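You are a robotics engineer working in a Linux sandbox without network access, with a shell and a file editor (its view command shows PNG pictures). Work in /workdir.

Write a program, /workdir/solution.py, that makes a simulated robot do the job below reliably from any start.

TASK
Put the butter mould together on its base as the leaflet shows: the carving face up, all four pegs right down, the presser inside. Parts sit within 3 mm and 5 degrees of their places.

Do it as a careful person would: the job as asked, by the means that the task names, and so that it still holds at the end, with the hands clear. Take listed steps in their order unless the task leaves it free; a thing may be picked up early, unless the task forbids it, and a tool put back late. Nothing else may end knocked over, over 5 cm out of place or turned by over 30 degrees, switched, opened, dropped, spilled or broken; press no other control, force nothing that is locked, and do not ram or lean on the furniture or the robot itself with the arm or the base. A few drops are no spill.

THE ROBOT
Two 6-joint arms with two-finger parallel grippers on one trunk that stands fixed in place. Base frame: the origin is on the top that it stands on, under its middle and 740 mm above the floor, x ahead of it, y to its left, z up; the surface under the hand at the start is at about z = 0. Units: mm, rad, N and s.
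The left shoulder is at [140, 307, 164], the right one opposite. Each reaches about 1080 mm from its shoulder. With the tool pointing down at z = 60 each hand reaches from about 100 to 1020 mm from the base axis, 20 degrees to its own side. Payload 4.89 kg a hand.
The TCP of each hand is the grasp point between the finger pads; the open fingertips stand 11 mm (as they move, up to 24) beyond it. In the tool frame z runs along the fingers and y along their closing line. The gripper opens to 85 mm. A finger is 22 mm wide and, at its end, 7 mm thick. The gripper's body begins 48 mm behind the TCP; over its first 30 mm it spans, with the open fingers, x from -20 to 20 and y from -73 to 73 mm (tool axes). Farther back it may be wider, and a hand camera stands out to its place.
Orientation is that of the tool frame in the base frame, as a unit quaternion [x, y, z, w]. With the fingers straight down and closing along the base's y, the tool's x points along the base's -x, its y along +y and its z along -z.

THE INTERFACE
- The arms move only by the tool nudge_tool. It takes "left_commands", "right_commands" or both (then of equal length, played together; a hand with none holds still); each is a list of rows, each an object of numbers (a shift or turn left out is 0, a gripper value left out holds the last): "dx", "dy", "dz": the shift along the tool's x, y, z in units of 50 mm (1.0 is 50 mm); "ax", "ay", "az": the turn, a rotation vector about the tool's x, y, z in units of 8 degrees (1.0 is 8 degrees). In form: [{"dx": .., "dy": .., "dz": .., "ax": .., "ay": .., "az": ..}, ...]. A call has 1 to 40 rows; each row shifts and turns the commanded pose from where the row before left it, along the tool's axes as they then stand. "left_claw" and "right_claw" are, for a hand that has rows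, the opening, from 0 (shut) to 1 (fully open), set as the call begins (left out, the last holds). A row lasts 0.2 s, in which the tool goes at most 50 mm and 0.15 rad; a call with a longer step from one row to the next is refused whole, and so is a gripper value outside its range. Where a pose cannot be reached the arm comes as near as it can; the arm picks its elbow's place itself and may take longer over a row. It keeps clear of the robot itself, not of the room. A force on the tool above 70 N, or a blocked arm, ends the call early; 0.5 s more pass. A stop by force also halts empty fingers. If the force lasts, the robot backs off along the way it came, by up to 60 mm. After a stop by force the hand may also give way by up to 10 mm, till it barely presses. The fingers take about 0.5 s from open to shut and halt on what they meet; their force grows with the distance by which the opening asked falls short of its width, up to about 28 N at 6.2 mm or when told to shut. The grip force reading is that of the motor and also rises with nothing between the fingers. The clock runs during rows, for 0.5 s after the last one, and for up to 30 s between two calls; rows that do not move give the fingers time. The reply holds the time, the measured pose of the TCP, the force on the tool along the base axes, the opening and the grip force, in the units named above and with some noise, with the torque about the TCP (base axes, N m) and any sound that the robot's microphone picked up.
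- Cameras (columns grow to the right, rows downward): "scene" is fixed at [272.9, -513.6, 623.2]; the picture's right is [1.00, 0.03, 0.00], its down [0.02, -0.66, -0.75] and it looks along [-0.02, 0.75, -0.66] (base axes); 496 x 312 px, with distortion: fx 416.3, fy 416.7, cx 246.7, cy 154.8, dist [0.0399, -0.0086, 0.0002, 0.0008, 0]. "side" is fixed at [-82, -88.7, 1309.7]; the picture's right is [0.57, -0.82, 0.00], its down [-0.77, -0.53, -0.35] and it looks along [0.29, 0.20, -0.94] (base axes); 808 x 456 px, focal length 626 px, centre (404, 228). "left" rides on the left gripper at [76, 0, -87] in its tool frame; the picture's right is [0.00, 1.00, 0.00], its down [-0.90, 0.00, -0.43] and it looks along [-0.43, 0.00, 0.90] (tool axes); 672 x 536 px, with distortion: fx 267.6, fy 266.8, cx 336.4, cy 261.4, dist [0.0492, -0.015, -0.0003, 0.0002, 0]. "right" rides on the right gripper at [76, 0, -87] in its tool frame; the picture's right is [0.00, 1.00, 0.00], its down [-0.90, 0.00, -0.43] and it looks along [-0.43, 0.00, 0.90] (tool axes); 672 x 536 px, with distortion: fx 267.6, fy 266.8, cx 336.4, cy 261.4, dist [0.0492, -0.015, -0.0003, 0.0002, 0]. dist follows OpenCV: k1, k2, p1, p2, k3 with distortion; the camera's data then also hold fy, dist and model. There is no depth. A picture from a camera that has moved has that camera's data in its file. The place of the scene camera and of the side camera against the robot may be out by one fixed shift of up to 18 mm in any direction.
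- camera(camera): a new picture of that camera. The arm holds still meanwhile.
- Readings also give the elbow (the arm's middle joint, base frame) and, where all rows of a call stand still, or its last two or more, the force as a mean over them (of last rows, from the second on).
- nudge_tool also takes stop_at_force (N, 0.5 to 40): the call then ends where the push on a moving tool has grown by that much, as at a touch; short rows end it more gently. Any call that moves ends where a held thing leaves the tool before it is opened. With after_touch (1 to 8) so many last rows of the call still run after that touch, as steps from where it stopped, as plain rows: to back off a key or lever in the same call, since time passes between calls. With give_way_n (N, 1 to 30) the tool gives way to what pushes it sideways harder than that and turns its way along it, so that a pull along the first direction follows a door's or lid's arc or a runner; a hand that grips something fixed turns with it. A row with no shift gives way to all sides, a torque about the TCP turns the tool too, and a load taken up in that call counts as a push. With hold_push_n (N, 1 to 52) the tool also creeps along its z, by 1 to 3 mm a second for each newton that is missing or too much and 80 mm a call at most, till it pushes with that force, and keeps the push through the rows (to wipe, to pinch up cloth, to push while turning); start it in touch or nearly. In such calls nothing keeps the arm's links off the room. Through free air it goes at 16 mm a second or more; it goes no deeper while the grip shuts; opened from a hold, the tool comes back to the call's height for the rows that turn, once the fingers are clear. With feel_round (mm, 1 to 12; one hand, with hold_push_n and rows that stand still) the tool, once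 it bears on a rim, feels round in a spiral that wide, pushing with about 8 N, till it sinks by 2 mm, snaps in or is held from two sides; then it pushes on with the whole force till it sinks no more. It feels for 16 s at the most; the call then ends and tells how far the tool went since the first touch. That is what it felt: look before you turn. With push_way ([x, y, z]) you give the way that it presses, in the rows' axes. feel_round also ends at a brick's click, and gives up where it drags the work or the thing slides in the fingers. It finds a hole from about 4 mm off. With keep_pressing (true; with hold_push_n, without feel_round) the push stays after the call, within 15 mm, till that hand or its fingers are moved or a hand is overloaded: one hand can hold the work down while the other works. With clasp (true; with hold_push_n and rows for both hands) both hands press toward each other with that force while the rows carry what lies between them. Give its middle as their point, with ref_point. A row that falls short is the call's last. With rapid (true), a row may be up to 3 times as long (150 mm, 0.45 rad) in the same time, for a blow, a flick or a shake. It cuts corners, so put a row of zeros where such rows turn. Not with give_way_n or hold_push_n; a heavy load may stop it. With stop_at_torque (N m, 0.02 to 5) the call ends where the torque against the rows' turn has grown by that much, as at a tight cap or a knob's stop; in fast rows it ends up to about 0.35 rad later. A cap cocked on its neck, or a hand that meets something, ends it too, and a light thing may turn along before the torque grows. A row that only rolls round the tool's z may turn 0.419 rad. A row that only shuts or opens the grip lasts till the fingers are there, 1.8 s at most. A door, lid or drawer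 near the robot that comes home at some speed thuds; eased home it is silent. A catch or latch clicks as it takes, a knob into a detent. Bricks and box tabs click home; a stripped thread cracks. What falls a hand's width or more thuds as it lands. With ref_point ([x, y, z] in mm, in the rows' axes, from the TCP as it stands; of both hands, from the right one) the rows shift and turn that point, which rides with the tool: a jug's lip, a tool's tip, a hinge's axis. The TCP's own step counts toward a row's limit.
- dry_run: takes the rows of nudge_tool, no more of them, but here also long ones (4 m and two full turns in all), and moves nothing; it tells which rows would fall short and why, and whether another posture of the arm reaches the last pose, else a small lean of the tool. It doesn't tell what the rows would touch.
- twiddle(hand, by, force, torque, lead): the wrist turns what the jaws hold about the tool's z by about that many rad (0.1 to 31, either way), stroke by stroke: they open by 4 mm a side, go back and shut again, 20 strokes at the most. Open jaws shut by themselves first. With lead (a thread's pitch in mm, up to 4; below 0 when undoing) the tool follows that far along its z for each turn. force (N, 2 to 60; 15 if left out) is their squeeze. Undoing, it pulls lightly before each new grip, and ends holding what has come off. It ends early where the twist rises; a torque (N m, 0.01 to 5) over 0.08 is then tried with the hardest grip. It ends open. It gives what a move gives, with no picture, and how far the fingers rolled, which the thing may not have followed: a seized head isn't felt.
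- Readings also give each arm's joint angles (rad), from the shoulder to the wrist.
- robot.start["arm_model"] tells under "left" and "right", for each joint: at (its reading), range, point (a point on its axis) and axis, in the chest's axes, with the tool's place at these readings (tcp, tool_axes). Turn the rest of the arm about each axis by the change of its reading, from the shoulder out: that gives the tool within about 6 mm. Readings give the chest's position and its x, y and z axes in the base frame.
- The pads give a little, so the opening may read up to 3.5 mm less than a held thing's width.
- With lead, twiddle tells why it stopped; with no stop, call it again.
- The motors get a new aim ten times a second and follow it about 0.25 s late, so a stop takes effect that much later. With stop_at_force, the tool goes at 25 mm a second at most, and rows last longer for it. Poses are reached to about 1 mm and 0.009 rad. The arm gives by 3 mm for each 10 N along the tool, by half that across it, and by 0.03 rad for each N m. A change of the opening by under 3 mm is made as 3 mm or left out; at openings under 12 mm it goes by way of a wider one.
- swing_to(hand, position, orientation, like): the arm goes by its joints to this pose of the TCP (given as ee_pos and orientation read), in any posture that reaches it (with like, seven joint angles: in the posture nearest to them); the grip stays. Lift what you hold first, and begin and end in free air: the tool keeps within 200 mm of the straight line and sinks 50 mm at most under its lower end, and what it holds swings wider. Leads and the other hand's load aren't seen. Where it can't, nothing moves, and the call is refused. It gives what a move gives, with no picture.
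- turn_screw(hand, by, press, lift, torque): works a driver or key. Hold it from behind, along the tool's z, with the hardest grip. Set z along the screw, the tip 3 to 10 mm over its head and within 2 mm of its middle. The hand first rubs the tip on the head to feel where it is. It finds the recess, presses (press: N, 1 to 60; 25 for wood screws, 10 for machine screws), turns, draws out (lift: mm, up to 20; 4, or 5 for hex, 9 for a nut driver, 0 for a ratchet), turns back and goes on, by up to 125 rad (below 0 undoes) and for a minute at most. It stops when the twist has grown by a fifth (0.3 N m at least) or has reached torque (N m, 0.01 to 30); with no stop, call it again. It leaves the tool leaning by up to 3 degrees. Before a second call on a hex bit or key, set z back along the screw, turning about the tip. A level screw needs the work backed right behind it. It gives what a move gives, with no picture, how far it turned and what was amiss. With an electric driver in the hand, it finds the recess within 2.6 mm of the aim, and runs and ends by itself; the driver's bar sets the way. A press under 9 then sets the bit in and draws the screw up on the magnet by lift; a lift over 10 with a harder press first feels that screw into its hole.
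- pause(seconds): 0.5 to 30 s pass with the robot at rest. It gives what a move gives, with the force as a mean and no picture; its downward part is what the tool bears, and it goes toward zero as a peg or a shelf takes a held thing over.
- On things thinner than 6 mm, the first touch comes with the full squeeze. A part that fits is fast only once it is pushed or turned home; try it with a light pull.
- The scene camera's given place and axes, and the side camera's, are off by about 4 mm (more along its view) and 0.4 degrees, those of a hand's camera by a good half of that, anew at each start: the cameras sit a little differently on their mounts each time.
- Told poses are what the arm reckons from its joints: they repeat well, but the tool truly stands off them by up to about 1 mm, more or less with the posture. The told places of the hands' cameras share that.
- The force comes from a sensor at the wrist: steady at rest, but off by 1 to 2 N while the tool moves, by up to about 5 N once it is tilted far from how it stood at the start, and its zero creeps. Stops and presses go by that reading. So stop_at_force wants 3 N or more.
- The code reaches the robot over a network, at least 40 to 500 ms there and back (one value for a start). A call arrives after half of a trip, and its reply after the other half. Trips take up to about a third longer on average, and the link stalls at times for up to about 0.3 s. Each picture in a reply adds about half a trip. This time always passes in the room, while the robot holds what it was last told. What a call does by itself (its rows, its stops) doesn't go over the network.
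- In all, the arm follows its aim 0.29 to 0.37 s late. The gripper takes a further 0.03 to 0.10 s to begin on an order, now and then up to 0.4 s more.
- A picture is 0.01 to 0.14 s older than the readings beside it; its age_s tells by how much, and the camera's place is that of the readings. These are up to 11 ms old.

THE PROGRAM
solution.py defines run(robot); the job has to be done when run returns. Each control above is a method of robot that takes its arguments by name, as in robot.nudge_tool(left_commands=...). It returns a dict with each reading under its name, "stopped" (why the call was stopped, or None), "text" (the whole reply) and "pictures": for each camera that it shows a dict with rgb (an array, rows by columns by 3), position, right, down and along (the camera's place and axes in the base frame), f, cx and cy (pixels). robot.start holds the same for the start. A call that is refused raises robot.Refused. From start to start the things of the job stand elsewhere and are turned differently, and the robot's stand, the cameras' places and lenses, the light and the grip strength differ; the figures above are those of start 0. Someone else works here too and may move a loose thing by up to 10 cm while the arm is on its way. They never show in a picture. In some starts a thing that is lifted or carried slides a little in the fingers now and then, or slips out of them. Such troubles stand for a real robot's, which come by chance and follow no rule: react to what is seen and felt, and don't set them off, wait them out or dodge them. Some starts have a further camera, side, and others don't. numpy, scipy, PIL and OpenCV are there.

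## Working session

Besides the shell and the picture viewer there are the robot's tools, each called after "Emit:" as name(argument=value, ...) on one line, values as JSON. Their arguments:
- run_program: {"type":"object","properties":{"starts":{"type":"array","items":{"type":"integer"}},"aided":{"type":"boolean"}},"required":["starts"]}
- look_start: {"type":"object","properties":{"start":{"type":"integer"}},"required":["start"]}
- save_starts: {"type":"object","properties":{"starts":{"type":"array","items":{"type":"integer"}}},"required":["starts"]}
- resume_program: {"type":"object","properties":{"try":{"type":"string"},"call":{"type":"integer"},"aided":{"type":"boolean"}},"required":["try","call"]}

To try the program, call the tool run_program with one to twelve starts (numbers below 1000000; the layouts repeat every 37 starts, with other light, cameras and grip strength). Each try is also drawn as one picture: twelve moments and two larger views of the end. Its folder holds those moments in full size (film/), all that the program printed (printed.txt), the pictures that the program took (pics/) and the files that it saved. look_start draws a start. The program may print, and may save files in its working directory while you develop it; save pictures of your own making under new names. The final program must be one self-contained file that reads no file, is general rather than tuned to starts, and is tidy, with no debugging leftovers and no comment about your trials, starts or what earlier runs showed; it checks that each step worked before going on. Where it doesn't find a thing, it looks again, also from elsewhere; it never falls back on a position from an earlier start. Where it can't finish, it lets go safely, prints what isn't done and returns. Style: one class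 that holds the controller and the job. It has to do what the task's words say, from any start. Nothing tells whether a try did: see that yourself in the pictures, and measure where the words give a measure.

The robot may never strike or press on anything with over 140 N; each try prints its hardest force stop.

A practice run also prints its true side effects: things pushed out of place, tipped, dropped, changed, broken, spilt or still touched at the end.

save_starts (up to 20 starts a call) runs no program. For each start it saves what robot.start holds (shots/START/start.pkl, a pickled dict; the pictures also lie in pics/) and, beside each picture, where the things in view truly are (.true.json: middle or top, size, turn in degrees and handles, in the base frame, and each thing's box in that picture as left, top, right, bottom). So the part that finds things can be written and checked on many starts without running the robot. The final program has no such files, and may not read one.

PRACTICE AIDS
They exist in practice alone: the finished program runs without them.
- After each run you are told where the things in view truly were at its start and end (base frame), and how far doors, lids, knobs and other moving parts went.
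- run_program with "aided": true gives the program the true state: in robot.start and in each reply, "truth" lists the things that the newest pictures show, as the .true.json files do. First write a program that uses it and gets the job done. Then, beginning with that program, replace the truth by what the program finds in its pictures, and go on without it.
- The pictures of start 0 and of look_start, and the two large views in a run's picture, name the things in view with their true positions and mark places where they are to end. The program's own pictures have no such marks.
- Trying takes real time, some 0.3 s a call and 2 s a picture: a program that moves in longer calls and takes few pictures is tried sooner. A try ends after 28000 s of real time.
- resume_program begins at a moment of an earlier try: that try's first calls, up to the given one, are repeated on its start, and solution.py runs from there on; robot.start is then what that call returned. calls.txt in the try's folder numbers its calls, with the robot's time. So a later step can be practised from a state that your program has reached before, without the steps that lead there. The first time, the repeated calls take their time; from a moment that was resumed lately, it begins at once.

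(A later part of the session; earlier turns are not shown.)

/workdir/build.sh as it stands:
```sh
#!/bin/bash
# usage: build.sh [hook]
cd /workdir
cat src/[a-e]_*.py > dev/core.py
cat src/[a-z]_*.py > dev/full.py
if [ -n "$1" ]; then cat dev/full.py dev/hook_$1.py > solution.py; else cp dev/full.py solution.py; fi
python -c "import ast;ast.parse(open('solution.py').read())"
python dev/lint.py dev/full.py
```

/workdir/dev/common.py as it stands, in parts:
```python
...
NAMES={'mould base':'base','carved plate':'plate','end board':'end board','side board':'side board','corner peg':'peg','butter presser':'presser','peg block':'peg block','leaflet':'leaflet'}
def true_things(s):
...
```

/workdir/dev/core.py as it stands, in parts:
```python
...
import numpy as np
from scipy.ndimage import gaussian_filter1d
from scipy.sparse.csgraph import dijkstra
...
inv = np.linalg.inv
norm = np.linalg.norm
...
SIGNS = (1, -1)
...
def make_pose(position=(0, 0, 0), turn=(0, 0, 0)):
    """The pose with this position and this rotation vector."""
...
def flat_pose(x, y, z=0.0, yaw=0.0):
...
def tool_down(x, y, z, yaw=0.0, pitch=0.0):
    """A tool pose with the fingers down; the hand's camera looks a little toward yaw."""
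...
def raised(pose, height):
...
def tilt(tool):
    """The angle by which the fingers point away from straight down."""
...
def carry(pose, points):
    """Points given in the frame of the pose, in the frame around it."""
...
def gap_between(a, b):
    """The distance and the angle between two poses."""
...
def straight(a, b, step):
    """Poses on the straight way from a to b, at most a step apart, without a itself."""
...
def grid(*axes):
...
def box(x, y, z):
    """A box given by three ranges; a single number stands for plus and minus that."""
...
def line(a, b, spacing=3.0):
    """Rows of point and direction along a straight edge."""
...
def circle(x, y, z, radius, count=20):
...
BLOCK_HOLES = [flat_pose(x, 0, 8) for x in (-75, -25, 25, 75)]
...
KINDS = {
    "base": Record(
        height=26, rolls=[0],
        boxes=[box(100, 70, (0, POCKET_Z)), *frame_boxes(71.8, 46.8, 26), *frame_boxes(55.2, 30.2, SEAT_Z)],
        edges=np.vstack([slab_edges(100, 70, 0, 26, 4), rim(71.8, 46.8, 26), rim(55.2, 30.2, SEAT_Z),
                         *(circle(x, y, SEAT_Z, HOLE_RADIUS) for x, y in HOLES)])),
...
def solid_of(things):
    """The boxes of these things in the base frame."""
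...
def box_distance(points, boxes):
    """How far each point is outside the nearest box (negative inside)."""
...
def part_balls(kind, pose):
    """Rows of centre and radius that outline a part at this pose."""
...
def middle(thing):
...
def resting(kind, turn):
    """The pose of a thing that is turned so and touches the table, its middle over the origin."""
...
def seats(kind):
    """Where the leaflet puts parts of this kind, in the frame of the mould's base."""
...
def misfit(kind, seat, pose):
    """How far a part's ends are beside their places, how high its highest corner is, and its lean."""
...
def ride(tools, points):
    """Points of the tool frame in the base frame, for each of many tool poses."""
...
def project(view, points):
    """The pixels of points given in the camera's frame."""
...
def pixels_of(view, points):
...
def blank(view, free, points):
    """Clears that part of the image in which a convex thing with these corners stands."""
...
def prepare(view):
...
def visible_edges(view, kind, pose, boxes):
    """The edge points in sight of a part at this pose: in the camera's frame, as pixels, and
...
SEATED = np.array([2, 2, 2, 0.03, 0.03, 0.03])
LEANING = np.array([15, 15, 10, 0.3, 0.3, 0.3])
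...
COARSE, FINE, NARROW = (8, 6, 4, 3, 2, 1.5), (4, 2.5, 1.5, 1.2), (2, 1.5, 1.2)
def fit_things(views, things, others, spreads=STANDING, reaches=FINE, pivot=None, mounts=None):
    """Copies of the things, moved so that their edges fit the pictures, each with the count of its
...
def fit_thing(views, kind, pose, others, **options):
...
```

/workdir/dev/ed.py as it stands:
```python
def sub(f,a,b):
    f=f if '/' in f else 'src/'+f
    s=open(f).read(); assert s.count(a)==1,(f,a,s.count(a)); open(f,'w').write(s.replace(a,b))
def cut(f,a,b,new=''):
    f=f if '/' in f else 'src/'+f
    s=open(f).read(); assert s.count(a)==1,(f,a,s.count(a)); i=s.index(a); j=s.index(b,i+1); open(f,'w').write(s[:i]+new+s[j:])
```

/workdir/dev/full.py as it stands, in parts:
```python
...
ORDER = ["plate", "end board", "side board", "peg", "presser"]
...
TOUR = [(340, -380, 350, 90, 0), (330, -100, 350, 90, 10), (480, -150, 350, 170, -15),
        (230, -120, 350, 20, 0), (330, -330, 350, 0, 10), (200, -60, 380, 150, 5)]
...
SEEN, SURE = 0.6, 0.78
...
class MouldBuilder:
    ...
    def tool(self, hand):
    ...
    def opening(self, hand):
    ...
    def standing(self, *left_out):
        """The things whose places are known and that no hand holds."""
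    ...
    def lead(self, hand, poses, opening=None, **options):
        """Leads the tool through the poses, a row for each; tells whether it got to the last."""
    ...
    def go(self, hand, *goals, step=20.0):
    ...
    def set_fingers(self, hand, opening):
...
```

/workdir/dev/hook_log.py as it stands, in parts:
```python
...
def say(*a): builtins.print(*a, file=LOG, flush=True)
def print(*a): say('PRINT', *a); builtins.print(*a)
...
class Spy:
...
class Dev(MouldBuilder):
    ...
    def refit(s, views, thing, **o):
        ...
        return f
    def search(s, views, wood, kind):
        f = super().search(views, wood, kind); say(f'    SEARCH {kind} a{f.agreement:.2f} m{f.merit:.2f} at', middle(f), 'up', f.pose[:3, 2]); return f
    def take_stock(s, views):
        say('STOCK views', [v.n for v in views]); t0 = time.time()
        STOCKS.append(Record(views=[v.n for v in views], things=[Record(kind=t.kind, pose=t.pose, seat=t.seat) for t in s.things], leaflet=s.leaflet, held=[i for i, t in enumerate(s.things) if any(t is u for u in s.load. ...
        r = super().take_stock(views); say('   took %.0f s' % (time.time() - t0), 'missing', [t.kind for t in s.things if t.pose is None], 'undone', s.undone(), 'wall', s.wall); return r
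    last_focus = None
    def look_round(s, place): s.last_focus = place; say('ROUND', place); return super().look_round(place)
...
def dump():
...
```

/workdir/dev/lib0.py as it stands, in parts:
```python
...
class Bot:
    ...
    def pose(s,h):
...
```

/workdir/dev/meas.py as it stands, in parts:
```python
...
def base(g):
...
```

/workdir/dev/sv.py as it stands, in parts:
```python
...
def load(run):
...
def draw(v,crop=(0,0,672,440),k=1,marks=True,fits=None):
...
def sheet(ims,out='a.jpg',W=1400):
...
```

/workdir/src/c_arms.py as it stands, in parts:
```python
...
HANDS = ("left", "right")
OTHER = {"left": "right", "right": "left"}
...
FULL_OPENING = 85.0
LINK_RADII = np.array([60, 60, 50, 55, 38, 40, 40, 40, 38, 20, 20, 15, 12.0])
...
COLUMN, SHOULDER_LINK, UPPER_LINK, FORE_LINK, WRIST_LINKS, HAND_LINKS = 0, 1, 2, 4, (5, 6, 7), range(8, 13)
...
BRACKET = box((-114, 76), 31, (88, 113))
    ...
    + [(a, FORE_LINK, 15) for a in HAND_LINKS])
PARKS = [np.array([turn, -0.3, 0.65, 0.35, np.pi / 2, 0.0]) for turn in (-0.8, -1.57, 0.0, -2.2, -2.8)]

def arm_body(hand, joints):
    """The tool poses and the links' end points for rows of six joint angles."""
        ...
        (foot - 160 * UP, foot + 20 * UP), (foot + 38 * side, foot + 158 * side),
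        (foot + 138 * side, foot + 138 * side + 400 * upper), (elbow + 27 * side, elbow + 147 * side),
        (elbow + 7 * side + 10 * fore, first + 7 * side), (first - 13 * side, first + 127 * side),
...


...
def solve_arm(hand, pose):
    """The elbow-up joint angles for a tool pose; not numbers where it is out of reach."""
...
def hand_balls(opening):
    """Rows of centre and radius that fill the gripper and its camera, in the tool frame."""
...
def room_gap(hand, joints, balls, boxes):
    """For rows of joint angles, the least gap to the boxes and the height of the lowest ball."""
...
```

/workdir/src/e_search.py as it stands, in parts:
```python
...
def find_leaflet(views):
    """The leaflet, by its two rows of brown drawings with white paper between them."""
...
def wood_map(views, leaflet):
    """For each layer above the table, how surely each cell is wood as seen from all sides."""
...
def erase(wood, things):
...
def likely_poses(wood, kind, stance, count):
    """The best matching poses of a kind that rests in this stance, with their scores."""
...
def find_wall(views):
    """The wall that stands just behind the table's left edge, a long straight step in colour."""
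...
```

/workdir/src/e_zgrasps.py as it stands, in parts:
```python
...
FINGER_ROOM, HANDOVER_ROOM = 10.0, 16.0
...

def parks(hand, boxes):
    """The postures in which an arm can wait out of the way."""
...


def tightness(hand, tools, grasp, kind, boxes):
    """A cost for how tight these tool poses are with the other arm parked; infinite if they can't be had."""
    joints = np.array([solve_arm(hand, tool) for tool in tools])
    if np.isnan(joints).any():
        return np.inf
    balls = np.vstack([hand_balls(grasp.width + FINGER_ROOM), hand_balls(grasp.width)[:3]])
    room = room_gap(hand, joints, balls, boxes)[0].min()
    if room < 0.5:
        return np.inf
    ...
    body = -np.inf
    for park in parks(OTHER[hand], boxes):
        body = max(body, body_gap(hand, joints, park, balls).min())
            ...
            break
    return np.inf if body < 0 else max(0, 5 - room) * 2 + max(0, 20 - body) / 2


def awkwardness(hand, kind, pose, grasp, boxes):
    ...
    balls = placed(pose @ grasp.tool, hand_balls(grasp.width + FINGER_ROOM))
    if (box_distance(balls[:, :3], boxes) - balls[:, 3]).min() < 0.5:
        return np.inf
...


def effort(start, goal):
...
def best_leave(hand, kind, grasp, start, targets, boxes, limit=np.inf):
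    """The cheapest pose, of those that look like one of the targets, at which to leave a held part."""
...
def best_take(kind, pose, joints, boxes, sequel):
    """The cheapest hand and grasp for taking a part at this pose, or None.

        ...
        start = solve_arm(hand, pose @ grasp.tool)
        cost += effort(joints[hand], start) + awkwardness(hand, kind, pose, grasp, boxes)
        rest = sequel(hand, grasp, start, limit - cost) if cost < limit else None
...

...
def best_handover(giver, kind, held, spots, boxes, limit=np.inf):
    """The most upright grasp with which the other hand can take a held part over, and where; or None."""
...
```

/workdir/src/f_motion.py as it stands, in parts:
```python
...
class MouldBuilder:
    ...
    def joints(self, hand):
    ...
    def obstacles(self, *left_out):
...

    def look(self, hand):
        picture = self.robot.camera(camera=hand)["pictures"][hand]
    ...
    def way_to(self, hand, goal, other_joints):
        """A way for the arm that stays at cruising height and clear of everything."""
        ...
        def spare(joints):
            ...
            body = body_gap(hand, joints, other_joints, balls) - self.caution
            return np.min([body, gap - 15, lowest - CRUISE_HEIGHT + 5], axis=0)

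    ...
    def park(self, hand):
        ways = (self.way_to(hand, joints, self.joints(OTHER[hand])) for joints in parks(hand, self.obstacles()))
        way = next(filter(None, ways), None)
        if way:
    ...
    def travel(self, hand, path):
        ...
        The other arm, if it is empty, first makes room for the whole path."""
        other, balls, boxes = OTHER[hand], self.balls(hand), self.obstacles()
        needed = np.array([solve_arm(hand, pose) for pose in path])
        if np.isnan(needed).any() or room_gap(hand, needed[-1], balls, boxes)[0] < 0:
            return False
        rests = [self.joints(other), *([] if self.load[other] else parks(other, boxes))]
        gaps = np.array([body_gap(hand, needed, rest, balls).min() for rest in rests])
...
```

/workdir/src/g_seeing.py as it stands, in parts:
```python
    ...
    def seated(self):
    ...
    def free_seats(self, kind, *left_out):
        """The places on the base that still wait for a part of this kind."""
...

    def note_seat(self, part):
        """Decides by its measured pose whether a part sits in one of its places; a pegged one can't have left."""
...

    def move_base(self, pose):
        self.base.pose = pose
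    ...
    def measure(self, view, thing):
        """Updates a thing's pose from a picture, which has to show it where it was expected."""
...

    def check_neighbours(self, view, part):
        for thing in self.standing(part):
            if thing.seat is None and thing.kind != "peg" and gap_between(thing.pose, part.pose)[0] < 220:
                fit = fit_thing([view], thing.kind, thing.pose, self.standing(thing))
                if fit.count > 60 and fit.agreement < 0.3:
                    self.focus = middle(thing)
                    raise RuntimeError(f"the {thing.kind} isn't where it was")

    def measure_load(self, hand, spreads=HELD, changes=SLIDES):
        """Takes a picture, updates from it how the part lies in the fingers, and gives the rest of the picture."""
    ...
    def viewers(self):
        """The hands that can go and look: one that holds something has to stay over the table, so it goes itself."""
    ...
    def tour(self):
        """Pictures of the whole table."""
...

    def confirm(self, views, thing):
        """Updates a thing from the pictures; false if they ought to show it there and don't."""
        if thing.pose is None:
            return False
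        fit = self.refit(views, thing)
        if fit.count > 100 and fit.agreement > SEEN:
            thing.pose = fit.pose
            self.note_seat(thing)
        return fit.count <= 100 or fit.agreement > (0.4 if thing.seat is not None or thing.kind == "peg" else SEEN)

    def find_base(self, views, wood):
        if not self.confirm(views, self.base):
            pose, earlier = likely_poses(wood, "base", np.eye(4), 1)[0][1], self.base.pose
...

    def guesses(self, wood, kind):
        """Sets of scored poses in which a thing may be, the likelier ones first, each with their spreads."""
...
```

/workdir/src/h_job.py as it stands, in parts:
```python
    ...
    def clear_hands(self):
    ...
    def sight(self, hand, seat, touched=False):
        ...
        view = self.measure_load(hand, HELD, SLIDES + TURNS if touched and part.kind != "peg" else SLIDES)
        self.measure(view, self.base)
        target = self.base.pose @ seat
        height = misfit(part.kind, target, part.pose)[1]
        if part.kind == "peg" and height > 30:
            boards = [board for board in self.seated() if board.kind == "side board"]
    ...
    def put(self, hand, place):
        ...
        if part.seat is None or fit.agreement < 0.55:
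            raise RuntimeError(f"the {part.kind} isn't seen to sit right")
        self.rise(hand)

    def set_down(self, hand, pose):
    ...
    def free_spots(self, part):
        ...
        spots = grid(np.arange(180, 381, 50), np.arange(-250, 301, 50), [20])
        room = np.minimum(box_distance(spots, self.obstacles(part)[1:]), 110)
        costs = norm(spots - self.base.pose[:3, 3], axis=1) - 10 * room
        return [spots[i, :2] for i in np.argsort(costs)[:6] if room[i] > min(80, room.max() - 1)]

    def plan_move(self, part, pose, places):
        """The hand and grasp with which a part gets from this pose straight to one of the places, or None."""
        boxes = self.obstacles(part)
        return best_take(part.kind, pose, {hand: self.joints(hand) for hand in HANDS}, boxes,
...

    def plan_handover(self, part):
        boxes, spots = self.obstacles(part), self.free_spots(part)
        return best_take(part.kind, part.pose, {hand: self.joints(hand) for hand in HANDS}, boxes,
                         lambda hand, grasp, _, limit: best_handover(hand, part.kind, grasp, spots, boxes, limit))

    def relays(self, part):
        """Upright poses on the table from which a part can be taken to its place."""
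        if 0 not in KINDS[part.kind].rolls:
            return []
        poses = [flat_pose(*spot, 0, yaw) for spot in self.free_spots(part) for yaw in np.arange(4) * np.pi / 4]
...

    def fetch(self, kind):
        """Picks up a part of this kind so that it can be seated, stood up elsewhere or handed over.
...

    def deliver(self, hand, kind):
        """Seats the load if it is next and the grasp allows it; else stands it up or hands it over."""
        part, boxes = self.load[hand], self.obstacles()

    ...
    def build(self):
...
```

```bash
cd /workdir; cat > /tmp/e1.py <<'E'
import sys; sys.path[:0]=['dev']
from ed import *
import re
sub('src/c_arms.py',"(foot + 138 * side, foot + 138 * side + 400 * upper), (elbow + 27 * side, elbow + 147 * side),",
"(foot + 138 * side - 40 * upper, foot + 138 * side + 400 * upper), (elbow + 27 * side, elbow + 147 * side),")
sub('src/c_arms.py',"PARKS = [np.array([turn, -0.3, 0.65, 0.35, np.pi / 2, 0.0]) for turn in (-0.8, -1.57, 0.0, -2.2, -2.8)]",
"PARKS = grid((-0.8, -1.57, 0.0, -2.2, -2.8, 0.8, 1.6, 2.4), [-0.3], [0.65], [0.35], [np.pi / 2], [0])\nTRAVEL_GAP = 15.0")
f='src/e_zgrasps.py'
cut(f,'def parks(hand, boxes):','def tightness(','''def leeway(hand, joints, boxes):
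    """How far an arm can turn from here before its low shoulder sweeps a tall thing, and the
    postures within that range in which it can wait out of the way."""
    postures = joints + grid(np.linspace(-6, 6, 401), *5 * [[0]])
    gaps = box_distance(arm_body(hand, postures * [1, 0, 1, 1, 1, 1])[1][:, UPPER_LINK, 0], boxes)
    blocked = postures[gaps < min(LINK_RADII[UPPER_LINK] + TRAVEL_GAP, gaps[200] - 0.1), 0]
    low, high = blocked[blocked < joints[0]].max(initial=-6), blocked[blocked > joints[0]].min(initial=6)
    roomy = room_gap(hand, PARKS, hand_balls(FULL_OPENING), boxes)[0] > TRAVEL_GAP
    return Record(low=low, high=high, parks=PARKS[roomy & (low < PARKS[:, 0]) & (PARKS[:, 0] < high)])


''')
s=open(f).read()
a=s.index('def tightness('); head,t=s[:a],s[a:]
t=t.replace('''    if np.isnan(joints).any():
        return np.inf
    balls = np.vstack([hand_balls(grasp.width + FINGER_ROOM), hand_balls(grasp.width)[:3]])
    room = room_gap(hand, joints, balls, boxes)[0].min()
    if room < 0.5:''','''    if not room.leeway[hand].low < joints[:, 0].min() <= joints[:, 0].max() < room.leeway[hand].high:
        return np.inf
    balls = np.vstack([hand_balls(grasp.width + FINGER_ROOM), hand_balls(grasp.width)[:3]])
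    gap = room_gap(hand, joints, balls, room.BOXES)[0].min()
    if gap < 0.5:''').replace('parks(OTHER[hand], boxes)','room.leeway[OTHER[hand]].parks').replace('max(0, 5 - room)','max(0, 5 - gap)')
t=t.replace('box_distance(balls[:, :3], boxes)','box_distance(balls[:, :3], room.BOXES)').replace('boxes','room').replace('BOXES','boxes')
open(f,'w').write(head+t)
f='src/f_motion.py'
sub(f,'''    def look(self, hand):''','''    def room(self, *left_out):
        """What a plan has to respect."""
        return Record(boxes=self.obstacles(*left_out),
                      leeway={hand: leeway(hand, self.joints(hand), self.obstacles()) for hand in HANDS})

    def look(self, hand):''')
sub(f,'gap - 15,','gap - TRAVEL_GAP,')
sub(f,'''        ways = (self.way_to(hand, joints, self.joints(OTHER[hand])) for joints in parks(hand, self.obstacles()))
''','''        ways = (self.way_to(hand, joints, self.joints(OTHER[hand])) for joints in self.room().leeway[hand].parks)
''')
sub(f,'''        other, balls, boxes = OTHER[hand], self.balls(hand), self.obstacles()
''','''        other, balls, room = OTHER[hand], self.balls(hand), self.room()
''')
sub(f,'room_gap(hand, needed[-1], balls, boxes)[0] < 0','room_gap(hand, needed[-1], balls, room.boxes)[0] < 0')
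sub(f,'else parks(other, boxes))]','else room.leeway[other].parks)]')
f='src/h_job.py'
s=open(f).read()
s=s.replace('''        room = np.minimum(box_distance(spots, self.obstacles(part)[1:]), 110)
        costs = norm(spots - self.base.pose[:3, 3], axis=1) - 10 * room
        return [spots[i, :2] for i in np.argsort(costs)[:6] if room[i] > min(80, room.max() - 1)]''','''        gaps = np.minimum(box_distance(spots, self.obstacles(part)[1:]), 110)
        costs = norm(spots - self.base.pose[:3, 3], axis=1) - 10 * gaps
        return [spots[i, :2] for i in np.argsort(costs)[:6] if gaps[i] > min(80, gaps.max() - 1)]''')
s=s.replace('boxes = self.obstacles(part)','room = self.room(part)').replace('boxes, spots = self.obstacles(part)','room, spots = self.room(part)').replace('part, boxes = self.load[hand], self.obstacles()','part, room = self.load[hand], self.room()')
s=re.sub(r'\bboxes\b','room',s)
open(f,'w').write(s)
E
python /tmp/e1.py; ./build.sh log; grep -n "boxes\|room" src/h_job.py | cut -c1-150
cat > dev/t9.py <<'E'
from common import *
def room(s):
    b=[t for t in truth(s) if 'basin' in t['name']][0]
    return [box((690,900),2000,2000),box(2000,(max(595,b['centre'][1]+1210),2000),2000),box(2000,2000,(-50,0)),BRACKET]
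if __name__=='__main__':
  for s in [int(a) for a in sys.argv[1:]] or range(37):
    J={'left':PARKS[0],'right':solve_arm('right',tool_down(200,-60,380,np.radians(150),np.radians(5)))}
    TT=true_things(s); base=[t for t in TT if t.kind=='base'][0]; o=[]; t0=time.time(); R=room(s)
    for kind in('plate','end board','side board','peg','presser'):
        free=[base.pose@f for f in seats(kind)]
        for th in sorted([t for t in TT if t.kind==kind],key=lambda t:norm((t.pose-base.pose)[:3,3])):
            rm=Record(boxes=R+solid_of([t for t in TT if t is not th]),leeway={h:leeway(h,J[h],R+solid_of(TT)) for h in HANDS})
            if kind=='plate': o.append('|'.join(f'{max(l.low,-3):.1f},{min(l.high,3):.1f},{len(l.parks)}' for l in rm.leeway.values()))
            b=best_take(kind,th.pose,J,rm,lambda h,g,j,l:best_leave(h,kind,g,j,free,rm,l))
            if b:
                g=b.grasp; l=best_leave(b.hand,kind,g,solve_arm(b.hand,th.pose@g.tool),free,rm)
                c=g.cost+40*tilt(g.tool)
                o.append(f'{b.hand[0]}'+(f'[{kind[:3]} c{g.cost:.0f} w{g.width} p{np.degrees(tilt(g.tool)):.0f}]' if c>5 else '')); th.pose=l.pose
                free=[f for f in free if norm((f-l.pose)[:3,3])>5]
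            else:
                pk=best_take(kind,th.pose,J,rm,lambda *a:Record(cost=0))
                o.append(f'<{kind} NONE {th.pose[:2,3]} {pk and (pk.hand,pk.grasp.cost,round(tilt(pk.grasp.tool),2))}>'); th.pose=free.pop(0)
    print(s,' '.join(o),'%.0f'%(time.time()-t0))
E
python dev/t9.py
```

```text
unused LEANING
unused yaw_of
long 662; long 713; long 1303; long 1464; long 1533; long 1552; 
156:        room = self.room(part)
157:        return best_take(part.kind, pose, {hand: self.joints(hand) for hand in HANDS}, room,
158:                         lambda hand, grasp, start, limit: best_leave(hand, part.kind, grasp, start, places, room, limit))
161:        room, spots = self.room(part), self.free_spots(part)
162:        return best_take(part.kind, part.pose, {hand: self.joints(hand) for hand in HANDS}, room,
163:                         lambda hand, grasp, _, limit: best_handover(hand, part.kind, grasp, spots, room, limit))
189:        part, room = self.load[hand], self.room()
192:            return best_leave(hand, part.kind, part.grasp, self.joints(hand), places, room)
198:        elif part.kind == kind and (plan := best_handover(hand, kind, part.grasp, self.free_spots(part), room)):
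0 -3.0,3.0,8|-3.0,3.0,8 l[pla c6 w59 p0] r l r l r r r r l 8
1 -3.0,3.0,8|-3.0,3.0,8 r r[end c3 w16 p15] r l r r r r r l 6
2 -3.0,3.0,8|0.2,3.0,3 r[pla c14 w59 p15] l l l l r r r l l 16
3 -3.0,3.0,8|-3.0,3.0,8 r l l l r r r r r l 5
4 -3.0,3.0,8|-3.0,3.0,8 r l l r l r r r r l 5
5 -3.0,3.0,8|-3.0,3.0,8 r l l l r r r r r l 4
6 -3.0,3.0,8|-3.0,3.0,8 r l l l l r r r r l 4
7 -3.0,3.0,8|-1.0,3.0,5 r l l l l r r r r l 7
8 -3.0,3.0,8|-3.0,3.0,8 r l l r[sid c2 w16 p15] l r r r r l 10
9 -3.0,3.0,8|-3.0,3.0,8 l l l r r r r r r l 6
10 -3.0,3.0,8|-3.0,3.0,8 l l l r l r r r r l 6
11 -2.6,2.6,3|-1.3,3.0,5 l l r[end c0 w16 p15] l l r r r l[peg c0 w15 p15] l[pre c0 w32 p15] 12
12 -3.0,3.0,8|-3.0,3.0,8 r l l r[sid c5 w16 p15] l r r r r l 6
13 -3.0,3.0,8|-3.0,3.0,8 r l l l l r r r r l 7
14 -3.0,3.0,8|-0.3,3.0,4 r l l l r[sid c5 w16 p15] r r r r l 9
15 -3.0,3.0,8|-1.3,3.0,5 r r r l l r r r r l[pre c0 w32 p15] 9
16 -3.0,3.0,8|-3.0,3.0,8 l l r l l r r r r l 3
17 -3.0,3.0,8|-3.0,3.0,8 r l r l r r r r r l 5
18 -3.0,3.0,8|-3.0,3.0,8 r l l r l r r r r l 4
19 -3.0,3.0,8|-3.0,3.0,8 r r[end c3 w16 p15] l l l r r r r r 6
20 -3.0,3.0,8|-3.0,3.0,8 r r l l l r r r r l 7
21 -3.0,3.0,8|-1.3,3.0,5 r l l l r r r r r l[pre c0 w32 p15] 8
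22 -3.0,3.0,8|-0.8,3.0,4 r[pla c14 w59 p0] l l l r r r r r l 4
23 -3.0,3.0,8|-0.7,3.0,4 r l l r[sid c5 w16 p30] l r r r r l 11
24 -3.0,3.0,8|-3.0,3.0,8 l[pla c6 w59 p0] l r l l r r r r l 13
25 -3.0,3.0,8|-3.0,3.0,8 r[pla c6 w59 p0] r r l l[sid c5 w16 p15] r r r r l 6
26 -3.0,3.0,8|-3.0,3.0,8 r l l l r[sid c0 w16 p30] r r r r[peg c0 w15 p15] r 17
27 -3.0,3.0,8|-3.0,3.0,8 r[pla c21 w59 p30] l l l l r r r r l 23
28 -3.0,3.0,8|-3.0,3.0,8 r r l l l r r r r l 2
29 -3.0,3.0,8|-3.0,3.0,8 r[pla c14 w59 p15] r r l r r r r r r 28
30 -3.0,3.0,8|-3.0,3.0,8 r l r l l r r r r l 5
31 -2.6,2.6,3|-3.0,3.0,8 r l l l l r r r r r 4
32 -3.0,3.0,8|-3.0,3.0,8 r l l l l r r r r l 7
33 -3.0,3.0,8|-3.0,3.0,8 r[pla c8 w59 p0] l l l l r r r r l 9
34 -3.0,3.0,8|-3.0,3.0,8 r l l r l r r r r l 8
35 -3.0,3.0,8|-0.8,3.0,4 r[pla c19 w59 p0] r l l l r r r r l 15
36 -3.0,3.0,8|-3.0,3.0,8 l[pla c14 w59 p15] l l l l r r r r l 15
```

```bash
cd /workdir; cat >> src/e_search.py <<'E'


# ---------------------------------------------------------------------------------------------
# Finding a part that lies anyhow on other things: its edges are matched to unexplained ones in space

VOXEL = 4.0
SPACE = [np.arange(-172, 173, VOXEL), np.arange(-172, 173, VOXEL), np.arange(0, 121, VOXEL)]


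def edge_planes(view, points, known):
    """How closely each point is seen on an edge that no known thing explains, and the normal
    of the plane through that edge and the eye."""
    smooth = cv2.GaussianBlur(view.image, (0, 0), 1.0) / view.contrast
    right, down = (cv2.Sobel(smooth, cv2.CV_32F, *order) for order in ((1, 0), (0, 1)))
    edges = cv2.Canny(np.int16(10 * right), np.int16(10 * down), EDGE_LOW, EDGE_HIGH, L2gradient=True) * (view.free > 0)
    for thing in known:
        boxes = solid_of([other for other in known if other is not thing])
        for pixel in visible_edges(view, thing.kind, thing.pose, boxes)[1]:
            cv2.circle(edges, pixel.round().astype(int).tolist(), 3, 0, -1)
    distance, nearest = distance_transform_edt(edges == 0, return_indices=True)
    seen = carry(inv(view.camera), points)
    column, row = np.clip(project(view, seen).round().astype(int), 0, np.array(edges.shape[::-1]) - 1).T
    normals = np.stack([right.sum(2), down.sum(2)], -1)[tuple(nearest[:, row, column])]
    normals = np.c_[normals, -(normals * seen[:, :2]).sum(1) / seen[:, 2]] @ view.camera[:3, :3].T
    closeness = np.exp(-(distance[row, column] * seen[:, 2] / view.focal[0] / VOXEL) ** 2)
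    return closeness, normals / (norm(normals, axis=1, keepdims=True) + 1e-9)


def edge_field(views, points, known):
    """For each point, the direction of the edge that runs through it; the longer, the more pictures agree."""
    closeness, normals = map(np.array, zip(*(edge_planes(view, points, known) for view in views)))
    likely = np.flatnonzero(closeness.sum(0) > 2)
    likely = likely[box_distance(points[likely], solid_of(known)) > -1]
    closeness, normals, field = closeness[:, likely], normals[:, likely], np.zeros_like(points)
    for a, b in itertools.combinations(normals, 2):
        along = np.cross(a, b) + 1e-9
        along /= norm(along, axis=1, keepdims=True)
        votes = np.clip((closeness * np.exp(-((normals * along).sum(2) / 0.12) ** 2)).sum(0) - 1.8, 0, 1.5)
        better = votes > norm(field[likely], axis=1)
        field[likely[better]] = (votes[:, None] * along)[better]
    return field


def tumbled_poses(views, kind, place, known, count=12):
    """Poses near a place in which a part's edges match best, with their scores. Each trial lays a
    point of the part's edges on one of the field and spins the part round that edge."""
    points = np.stack(np.meshgrid(*SPACE, indexing="ij"), -1) + place * [1, 1, 0]
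    field = edge_field(views, points.reshape(-1, 3), known).reshape(points.shape)
    model = line((0, 0, 0), (0, 0, KINDS[kind].height)) if kind == "peg" else KINDS[kind].edges[::4]
    random, weights, trials = np.random.default_rng(0), (field ** 2).sum(-1).ravel() + 1e-9, 200000
    picks = random.choice(len(weights), trials, p=weights / weights.sum())
    own = model[random.integers(len(model), size=trials)]

    def frames(along):
        across = np.cross(along, random.normal(size=along.shape))
        axes = np.stack([along, across, np.cross(along, across)], 2)
        return axes / norm(axes, axis=1, keepdims=True)

    poses = np.tile(np.eye(4), (trials, 1, 1))
    poses[:, :3, :3] = frames(field.reshape(-1, 3)[picks] * random.choice(SIGNS, (trials, 1)) + 1e-9) @ inv(frames(own[:, 3:]))
    poses[:, :3, 3] = points.reshape(-1, 3)[picks] - np.einsum("nij,nj->ni", poses[:, :3, :3], own[:, :3])
    scores = np.zeros(trials)
    for edge in model:
        cells = ((poses[:, :3] @ np.r_[edge[:3], 1] - points[0, 0, 0]) / VOXEL).round().astype(int)
        vectors = field.reshape(-1, 3)[np.ravel_multi_index(cells.T, field.shape[:3], mode="clip")]
        match = ((poses[:, :3, :3] @ edge[3:]) * vectors).sum(1) ** 4 / (norm(vectors, axis=1) ** 3 + 1e-9)
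        scores += (match - (cells[:, 2] < -1)) / len(model)
    found, ends = [], ride(poses, model[[0, len(model) // 3, -1], :3])
    for _ in range(count):
        best = scores.argmax()
        found.append((scores[best], poses[best]))
        scores[norm(ends - ends[best], axis=2).max(1) < 12] = -np.inf
    return found
EDGE_LOW, EDGE_HIGH = 20, 45
E
sed -i 's/from scipy.ndimage import gaussian_filter1d/from scipy.ndimage import distance_transform_edt, gaussian_filter1d/' src/a_geometry.py; ./build.sh log
cat > dev/t32.py <<'E'
"""t32.py RUN stock kind: general search on a logged stock"""
from common import *
import core
from sv import load, draw, sheet
run,k,kind=sys.argv[1],int(sys.argv[2]),sys.argv[3]
V=load(run); S=pickle.load(open(f'runs/{run}/stocks.pkl','rb'))[k]
views=[prepare(V[i]) for i in S.views]
for v in views:
    if v.load:
        for pose,half in solid_of([Record(kind=v.load.kind,pose=v.tool@v.load.grip)]): blank(v,v.free,carry(pose,half*grid(SIGNS,SIGNS,SIGNS)))
th=[t for i,t in enumerate(S.things) if t.pose is not None and i not in S.held]
known=[t for t in th if (lambda f:f.count<100 or f.agreement>0.5)(fit_thing(views,t.kind,t.pose,[o for o in th if o is not t]))]
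print(S.views,S.focus,'lost',[t.kind for t in th if not any(t is k for k in known)])
print([(t['centre'],t['yaw'],t['tilt']) for t in views[0].truth if NAMES.get(t['name'])==kind])
t0=time.time(); P=tumbled_poses(views,kind,S.focus,known); print('%.1f s'%(time.time()-t0))
fits=[]
for s,p in P:
    f=fit_thing(views,kind,p,known,spreads=LEANING,reaches=COARSE); fits.append(f)
    print('%.2f a%.2f n%d'%(s,f.agreement,f.count),middle(f),f.pose[:3,2],np.array(gap_between(p,f.pose))*[1,57])
print('%.1f s'%(time.time()-t0))
b=max(fits,key=lambda f:f.agreement)
ims=[]
for v in views:
    c=pixels_of(v,middle(b)).astype(int); x0=int(np.clip(c[0]-115,0,672-230)); y0=int(np.clip(c[1]-90,0,536-180))
    ims.append(draw(v,(x0,y0,x0+230,y0+180),2,True,[(None,b,known,None)]))
sheet(ims)
E
python dev/t32.py 023_start23 1 "end board"
```

```text
unused LEANING
unused tumbled_poses
unused yaw_of
long 662; long 713; long 879; long 1377; long 1538; long 1607; long 1626; 
[46, 47, 48, 49, 50, 51] [341.56  94.18  13.46] lost ['end board', 'peg', 'peg']
[([385.0, 86.0, 40.0], 79.0, 90), ([279.0, 108.0, 50.0], 78.0, 0)]
5.2 s
0.35 a0.73 n1048 [385.4   86.11  40.28] [-0.98  0.19 -0.01] [ 7.03 12.48]
0.32 a0.73 n1044 [385.4   86.08  40.32] [-0.98  0.19 -0.01] [5.62 7.51]
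0.28 a0.73 n1044 [385.4   86.08  40.32] [-0.98  0.19 -0.01] [4.95 5.33]
0.27 a0.73 n1041 [385.42  86.08  40.31] [-0.98  0.2  -0.01] [8.01 7.44]
0.27 a0.28 n1105 [340.31  93.5   44.67] [0.2  0.97 0.13] [4.12 9.48]
0.24 a0.36 n1061 [384.67  82.04  40.24] [ 0.98 -0.19  0.01] [ 2.89 15.43]
0.24 a0.32 n866 [342.82  98.46  36.8 ] [-0.18 -0.96 -0.19] [3.35 9.88]
0.24 a0.23 n1027 [341.74  94.6   43.26] [-0.17 -0.96  0.22] [5.11 5.57]
0.24 a0.21 n1062 [319.8   87.5   52.52] [ 0.98 -0.09  0.2 ] [6.27 4.95]
0.23 a0.33 n594 [443.21 131.55 105.43] [ 0.38  0.85 -0.37] [7.34 7.45]
0.23 a0.28 n905 [329.51 101.64  41.72] [-0.27 -0.95  0.15] [ 6.02 12.24]
0.23 a0.32 n733 [330.1  100.45  37.96] [-0.18 -0.97 -0.17] [ 4.53 12.69]
6.5 s
```

```bash
cd /workdir; cat > /tmp/e2.py <<'E'
import sys; sys.path[:0]=['dev']
from ed import *
f='src/e_search.py'
sub(f,'EDGE_LOW, EDGE_HIGH = 20, 45\n','')
sub(f,'EDGE_LOW, EDGE_HIGH','20, 45')
sub(f,'known, count=12):','known, count=24):')
sub(f,'"""Poses near a place in which a part\'s edges match best, with their scores. Each trial lays a\n    point of the part\'s edges on one of the field and spins the part round that edge."""',
 '"""The poses near a place in which a part\'s edges match best. Each trial lays a point of the\n    part\'s edges on one of the field and spins the part round that edge."""')
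sub(f,'found.append((scores[best], poses[best]))','found.append(poses[best])')
f='src/g_seeing.py'
cut(f,'    def note_seat(self, part):','    def move_base(','''    def pegged(self, part):
        """Whether a seated part is locked in by a peg, so that it can't have left its place."""
        return part.seat is not None and part.kind in ORDER[:3] and any(
            peg.kind == "peg" and gap_between(peg.pose, part.pose)[0] < 80 for peg in self.seated())

    def note_seat(self, part):
        """Decides by its measured pose whether a part sits in one of its places."""
        pegged, part.seat = self.pegged(part), None
        for place in self.free_seats(part.kind, part):
            beside, above, lean = misfit(part.kind, place, part.pose)
            if pegged or beside < 3 and above < KINDS[part.kind].slack + 1 and lean < 0.07:
                part.seat = inv(self.base.pose) @ part.pose

''')
cut(f,'    def check_neighbours(','    def measure_load(','''    def check_neighbours(self, view, part):
        for thing in self.standing(part):
            if thing.kind != "peg" and not self.pegged(thing) and gap_between(thing.pose, part.pose)[0] < 220:
                fit = fit_thing([view], thing.kind, thing.pose, self.standing(thing))
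                if fit.count > 60 and fit.agreement < 0.3:
                    self.focus = middle(thing)
                    raise RuntimeError(f"the {thing.kind} isn't where it was")

''')
s=open(f).read(); a=s.index('    def confirm(self'); b=s.index('    def find_base(')
s=s[:a]+'''    def confirm(self, views, thing):
        """Updates a thing from the pictures; false if they ought to show it there and don't."""
        if thing.pose is None:
            return False
        fit = self.refit(views, thing)
        if fit.count > 100 and fit.agreement > SEEN:
            thing.pose = fit.pose
            self.note_seat(thing)
        plain = fit.count > 300 and thing.seat is None and thing.kind != "peg"
        return fit.count <= 100 or self.pegged(thing) or fit.agreement > (SEEN if plain else 0.4)

'''+s[b:s.index('    def guesses(')]+'''    def guesses(self, views, wood, kind, place):
        """Sets of scored poses in which a thing may be, the likelier ones first, each with how to fit them."""
        if kind == "peg" and self.block.pose is not None:
            holes = [self.block.pose @ hole for hole in BLOCK_HOLES]
            others = [thing.pose for thing in self.standing() if thing.kind == kind]
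            yield [(0.8, hole) for hole in holes if all(gap_between(hole, pose)[0] > 10 for pose in others)], {}
        for roll in KINDS[kind].rolls:
            yield likely_poses(wood, kind, resting(kind, (np.radians(roll), 0, 0)), 4), {}
        yield [(0.8, pose) for pose in self.free_seats(kind)], dict(spreads=SEATED)
        if place is not None and kind in ORDER:
            poses = tumbled_poses(views, kind, place, self.standing())
            yield [(0.7, pose) for pose in poses], dict(spreads=LEANING, reaches=COARSE)

    def search(self, views, wood, kind, place):
        """The best fit for a missing thing of this kind."""
        best = Record(agreement=0, merit=-np.inf, pose=None)
        for poses, options in self.guesses(views, wood, kind, place):
            for score, pose in poses:
                fit = fit_thing(views, kind, pose, self.standing(), **options)
                fit.merit = fit.agreement + score / 2
                best = max(best, fit, key=lambda fit: fit.merit)
            if best.agreement > (SEEN if kind == "peg" else SURE):
                break
        if kind == "plate":
            faces = [best.pose, best.pose @ make_pose((0, 0, KINDS[kind].height), (np.pi, 0, 0))]
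            carved = [fit_thing(views, "carving", pose, [*self.standing(), Record(kind=kind, pose=raised(pose, -1))],
                                spreads=SEATED / 10, reaches=NARROW).agreement for pose in faces]
            best.pose = faces[np.argmax(carved if max(carved) > 0.35 else [-pose[2, 2] for pose in faces])]
        return best

    def take_stock(self, views, place=None):
        """Checks the known things against pictures of the table or of a place, and searches for the
        missing ones. Gives the likeliest place of one that isn't found, else None."""
        wood, hints = wood_map(views, self.leaflet), []
        self.find_base(views, wood)
        for thing in self.standing(self.base):
            if not self.confirm(views, thing):
                thing.pose = thing.seat = None
        erase(wood, self.standing())
        missing = [thing for thing in self.things if thing.pose is None]
        # A thing that is found may be what hid another, so each find earns the others a new search.
        while missing:
            thing = missing.pop(0)
            fit = self.search(views, wood, thing.kind, place)
            if fit.agreement > (0.5 if thing.kind == "peg" else SEEN):
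                thing.pose = fit.pose
                self.note_seat(thing)
                erase(wood, [thing])
                missing, hints = missing + [other for other, _ in hints], []
            else:
                hints.append((thing, middle(fit)))
        return hints[0][1] if hints else None

    def survey(self):
        """Takes stock of the whole table; the first time, that also tells how the cameras sit on the hands."""
        if self.leaflet is None:
            for hand in HANDS:
                self.go(hand, raised(self.aim[hand], max(5, TOUR[0][2] - self.aim[hand][2, 3])), step=40)
        views = self.tour()
        if self.leaflet is None or self.viewers() == HANDS:
            self.leaflet, self.wall = find_leaflet(views), max(self.wall, find_wall(views))
        hint = self.take_stock(views)
        if not self.calibrated:
            for thing, fit in zip(self.standing(), fit_things(views, self.standing(), [], mounts=self.mount)):
                thing.pose = fit.pose
            self.calibrated = True
        return hint

    def inspect(self, place):
        """Takes stock round a place; tells whether all things are known then."""
        views = self.look_round(place)
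        return len(views) >= 3 and self.take_stock(views, place) is None

    def review(self):
        """Gets the hands clear and looks till all things are found: round the focus, over the whole table,
        round the likeliest place of a missing thing, and round the mould."""
        self.clear_hands()
        self.reviews += 1
        place, self.focus = self.focus, None
        if place is None or not self.inspect(place):
            hint = self.survey()
            if hint is not None and not self.inspect(hint):
                self.inspect(middle(self.base))
'''
open(f,'w').write(s)
f='src/h_job.py'
sub(f,'''        self.measure(view, self.base)
        target = self.base.pose @ seat
''','''        self.measure(view, self.base)
        self.check_neighbours(view, part)
        target = self.base.pose @ seat
''')
sub(f,'''            raise RuntimeError(f"the {part.kind} isn't seen to sit right")
''','''            raise RuntimeError(f"the {part.kind} isn't seen to sit right")
        self.check_neighbours(view, part)
''')
cut(f,'    def plan_handover(','    def relays(','''    def plan_handover(self, part):
        room, spots = self.room(part), self.free_spots(part)
        return best_take(part.kind, part.pose, room,
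                         lambda hand, grasp, _, limit: best_handover(hand, part.kind, grasp, spots, room, limit))

    def plan_removal(self, part):
        return best_take(part.kind, part.pose, self.room(part), lambda *_: Record(cost=0))

''')
sub(f,'''        return best_take(part.kind, pose, {hand: self.joints(hand) for hand in HANDS}, room,
                         lambda hand, grasp, start, limit: best_leave(hand, part.kind, grasp, start, places, room, limit))''',
'''        return best_take(part.kind, pose, room, lambda hand, grasp, start, limit:
                         best_leave(hand, part.kind, grasp, start, places, room, limit))''')
cut(f,'    def fetch(self, kind):','    def deliver(','''    def in_the_way(self, kind):
        """The parts that have to come off the mould before one of this kind goes on, the highest first."""
        recess = [(self.base.pose @ pose, half) for pose, half in [box(72, 47, 300)]]
        parts = [part for part in self.standing() if part.kind in ORDER
                 and (part.seat is None or part.kind == "side board" and kind in ORDER[:2])
                 and box_distance(part_balls(part.kind, part.pose)[:, :3], recess).min() < 3]
        return sorted(parts, key=lambda part: -middle(part)[2])

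    def fetch(self, kind):
        """Picks up a part of this kind, or one that is in its way, so that it can be seated, stood up
        elsewhere, handed over or at least laid down on a freer spot."""
        wanted = self.in_the_way(kind) or sorted(
            (part for part in self.standing() if part.kind == kind and part.seat is None),
            key=lambda part: gap_between(part.pose, self.base.pose)[0])
        for part in wanted:
            plan = (self.plan_move(part, part.pose, self.free_seats(kind) if part.kind == kind else [])
                    or self.plan_move(part, part.pose, self.relays(part))
                    or part.kind == kind and self.plan_handover(part) or self.plan_removal(part))
            if plan:
                return self.take(plan.hand, part, plan.grasp)
        self.focus = middle(wanted[0]) if wanted else None
        raise RuntimeError(f"the {wanted[0].kind} can't be reached" if wanted else f"no {kind} is in sight")

''')
f='src/e_zgrasps.py'
sub(f,'def best_take(kind, pose, joints, room, sequel):','def best_take(kind, pose, room, sequel):')
sub(f,'effort(joints[hand], start)','effort(room.leeway[hand].joints, start)')
sub(f,'return Record(low=low, high=high, parks=PARKS[roomy & (low < PARKS[:, 0]) & (PARKS[:, 0] < high)])','return Record(joints=joints, low=low, high=high, parks=PARKS[roomy & (low < PARKS[:, 0]) & (PARKS[:, 0] < high)])')
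sub('dev/t9.py','th.pose,J,rm','th.pose,rm') if False else None
s=open('dev/t9.py').read().replace('th.pose,J,rm','th.pose,rm'); open('dev/t9.py','w').write(s)
f='dev/hook_log.py'
sub(f,'''    def search(s, views, wood, kind):
        f = super().search(views, wood, kind)''','''    def search(s, views, wood, kind, place):
        f = super().search(views, wood, kind, place)''')
sub(f,'def take_stock(s, views):','def take_stock(s, views, place=None):')
sub(f,'super().take_stock(views);','super().take_stock(views, place);')
sub(f,'focus=s.last_focus','focus=place')
s=open('dev/t32.py').read().replace('for s,p in P:','for s,p in enumerate(P):'); open('dev/t32.py','w').write(s)
E
python /tmp/e2.py
cat > dev/drop_part.py <<'E'
class Dropper(Dev):
    """Lets one part fall near its place on the mould."""
    def __init__(s, robot):
        super().__init__(robot)
        s.rng = np.random.default_rng(int(np.asarray(robot.start['pictures']['left']['rgb']).sum()))
        s.drop_at, s.puts = int(s.rng.choice(DROP_AT)), 0
    def put(s, hand, place):
        s.puts += 1
        if s.puts != s.drop_at + 1:
            return super().put(hand, place)
        s.hover(hand, place)
        shift = s.rng.normal(0, DROP_SPREAD, 2)
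        say('DROP', s.load[hand].kind, shift)
        s.focus = s.tool(hand)[:3, 3]
        s.lead(hand, straight(s.aim[hand], flat_pose(*shift, 3) @ s.aim[hand], 20))
        part = s.load[hand]; s.load[hand] = None; w = s.opening(hand)
        s.lead(hand, straight(s.aim[hand], flat_pose(*s.rng.normal(0, 15, 2), 3) @ s.aim[hand], 10), w + 6)
        s.set_fingers(hand, w + 6)
        s.focus = s.tool(hand)[:3, 3]; part.pose = None; s.dropped = part
        raise RuntimeError(f'dropped {part.kind}')
    def undone(s):
        todo = super().undone(); d = getattr(s, 'dropped', None)
        if d is not None and d.seat is not None and d.pose is not None and not any(s.load.values()) and (not todo or ORDER.index(todo[0]) >= ORDER.index(d.kind)) and getattr(s, 'was_put', 0):
            return []
        return todo
    def let_go(s, hand):
        s.was_put = hasattr(s, 'dropped'); return super().let_go(hand)
def run(robot):
    m = Dropper(Spy(robot))
    try: m.build(); m.finish()
    except Exception:
        say(traceback.format_exc()); print(traceback.format_exc()[-120:])
    dump()
E
cat > dev/mkdrop.sh <<'E'
#!/bin/bash
# mkdrop.sh "[1,2,3,4]" spread
cd /workdir; (cat dev/hook_log.py; echo "DROP_AT, DROP_SPREAD = $1, $2"; cat dev/drop_part.py) > dev/hook_drop.py; ./build.sh drop
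E
chmod +x dev/mkdrop.sh; dev/mkdrop.sh "[1,2,3,4]" 25
```

```text
unused yaw_of
long 662; long 713; long 879; long 1550; 
```

```bash
cd /workdir; sed -i 's/Record(kind=kind, pose=raised(pose, -1))/Record(kind=kind, pose=backed(pose, 1))/' src/g_seeing.py; dev/mkdrop.sh "[1,2,3,4]" 25
```

```text
unused yaw_of
long 662; long 713; long 879; long 1550; 
```

Emit:
run_program(starts=[2], aided=true)

```text
start 2: the program ran to its end; ended at 569 s after 238 calls; force stops 0; side effects: none; picture: runs/024_start2/film.png
truly, at the start (base frame, mm): mould base middle [164.0, 2.0, 13.0], turned -101.0 degrees; carved plate middle [93.0, 287.0, 7.0], turned 170.0 degrees; end board middle [316.0, -2.0, 28.0], turned 147.0 degrees; side board middle [370.0, 94.0, 28.0], turned -170.0 degrees; end board middle [414.0, -166.0, 28.0], turned 96.0 degrees; side board middle [317.0, 238.0, 28.0], turned -115.0 degrees; corner peg middle [358.0, -129.0, 49.0], turned -95.0 degrees; corner peg middle [354.0, -178.0, 49.0], turned -95.0 degrees; corner peg middle [350.0, -228.0, 49.0], turned -95.0 degrees; corner peg middle [346.0, -278.0, 49.0], turned -95.0 degrees; butter presser middle [85.0, -247.0, 42.0], turned 13.0 degrees; buttermilk basin middle [600.0, -460.0, 43.0], turned -90.0 degrees; leaflet middle [592.0, 44.0, 133.0], turned -92.0 degrees; chicory canister middle [640.0, -780.0, 67.0], turned -82.0 degrees; cocoa canister middle [640.0, -905.0, 57.0], turned -96.0 degrees
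truly, at the end (base frame, mm): mould base middle [164.0, 1.0, 13.0], turned -101.0 degrees; carved plate middle [164.0, 2.0, 25.0], turned -101.0 degrees; end board middle [176.0, 64.0, 50.0], turned 169.0 degrees; side board middle [201.0, -5.0, 50.0], turned -101.0 degrees; end board middle [152.0, -61.0, 50.0], turned -11.0 degrees; side board middle [126.0, 8.0, 50.0], turned -101.0 degrees; corner peg middle [358.0, -129.0, 49.0], turned -95.0 degrees; corner peg middle [354.0, -178.0, 49.0], turned -95.0 degrees; corner peg middle [350.0, -228.0, 49.0], turned -95.0 degrees; corner peg middle [346.0, -278.0, 49.0], turned -95.0 degrees; butter presser middle [85.0, -247.0, 42.0], turned 13.0 degrees
dropped side board
The mould is put together.
```

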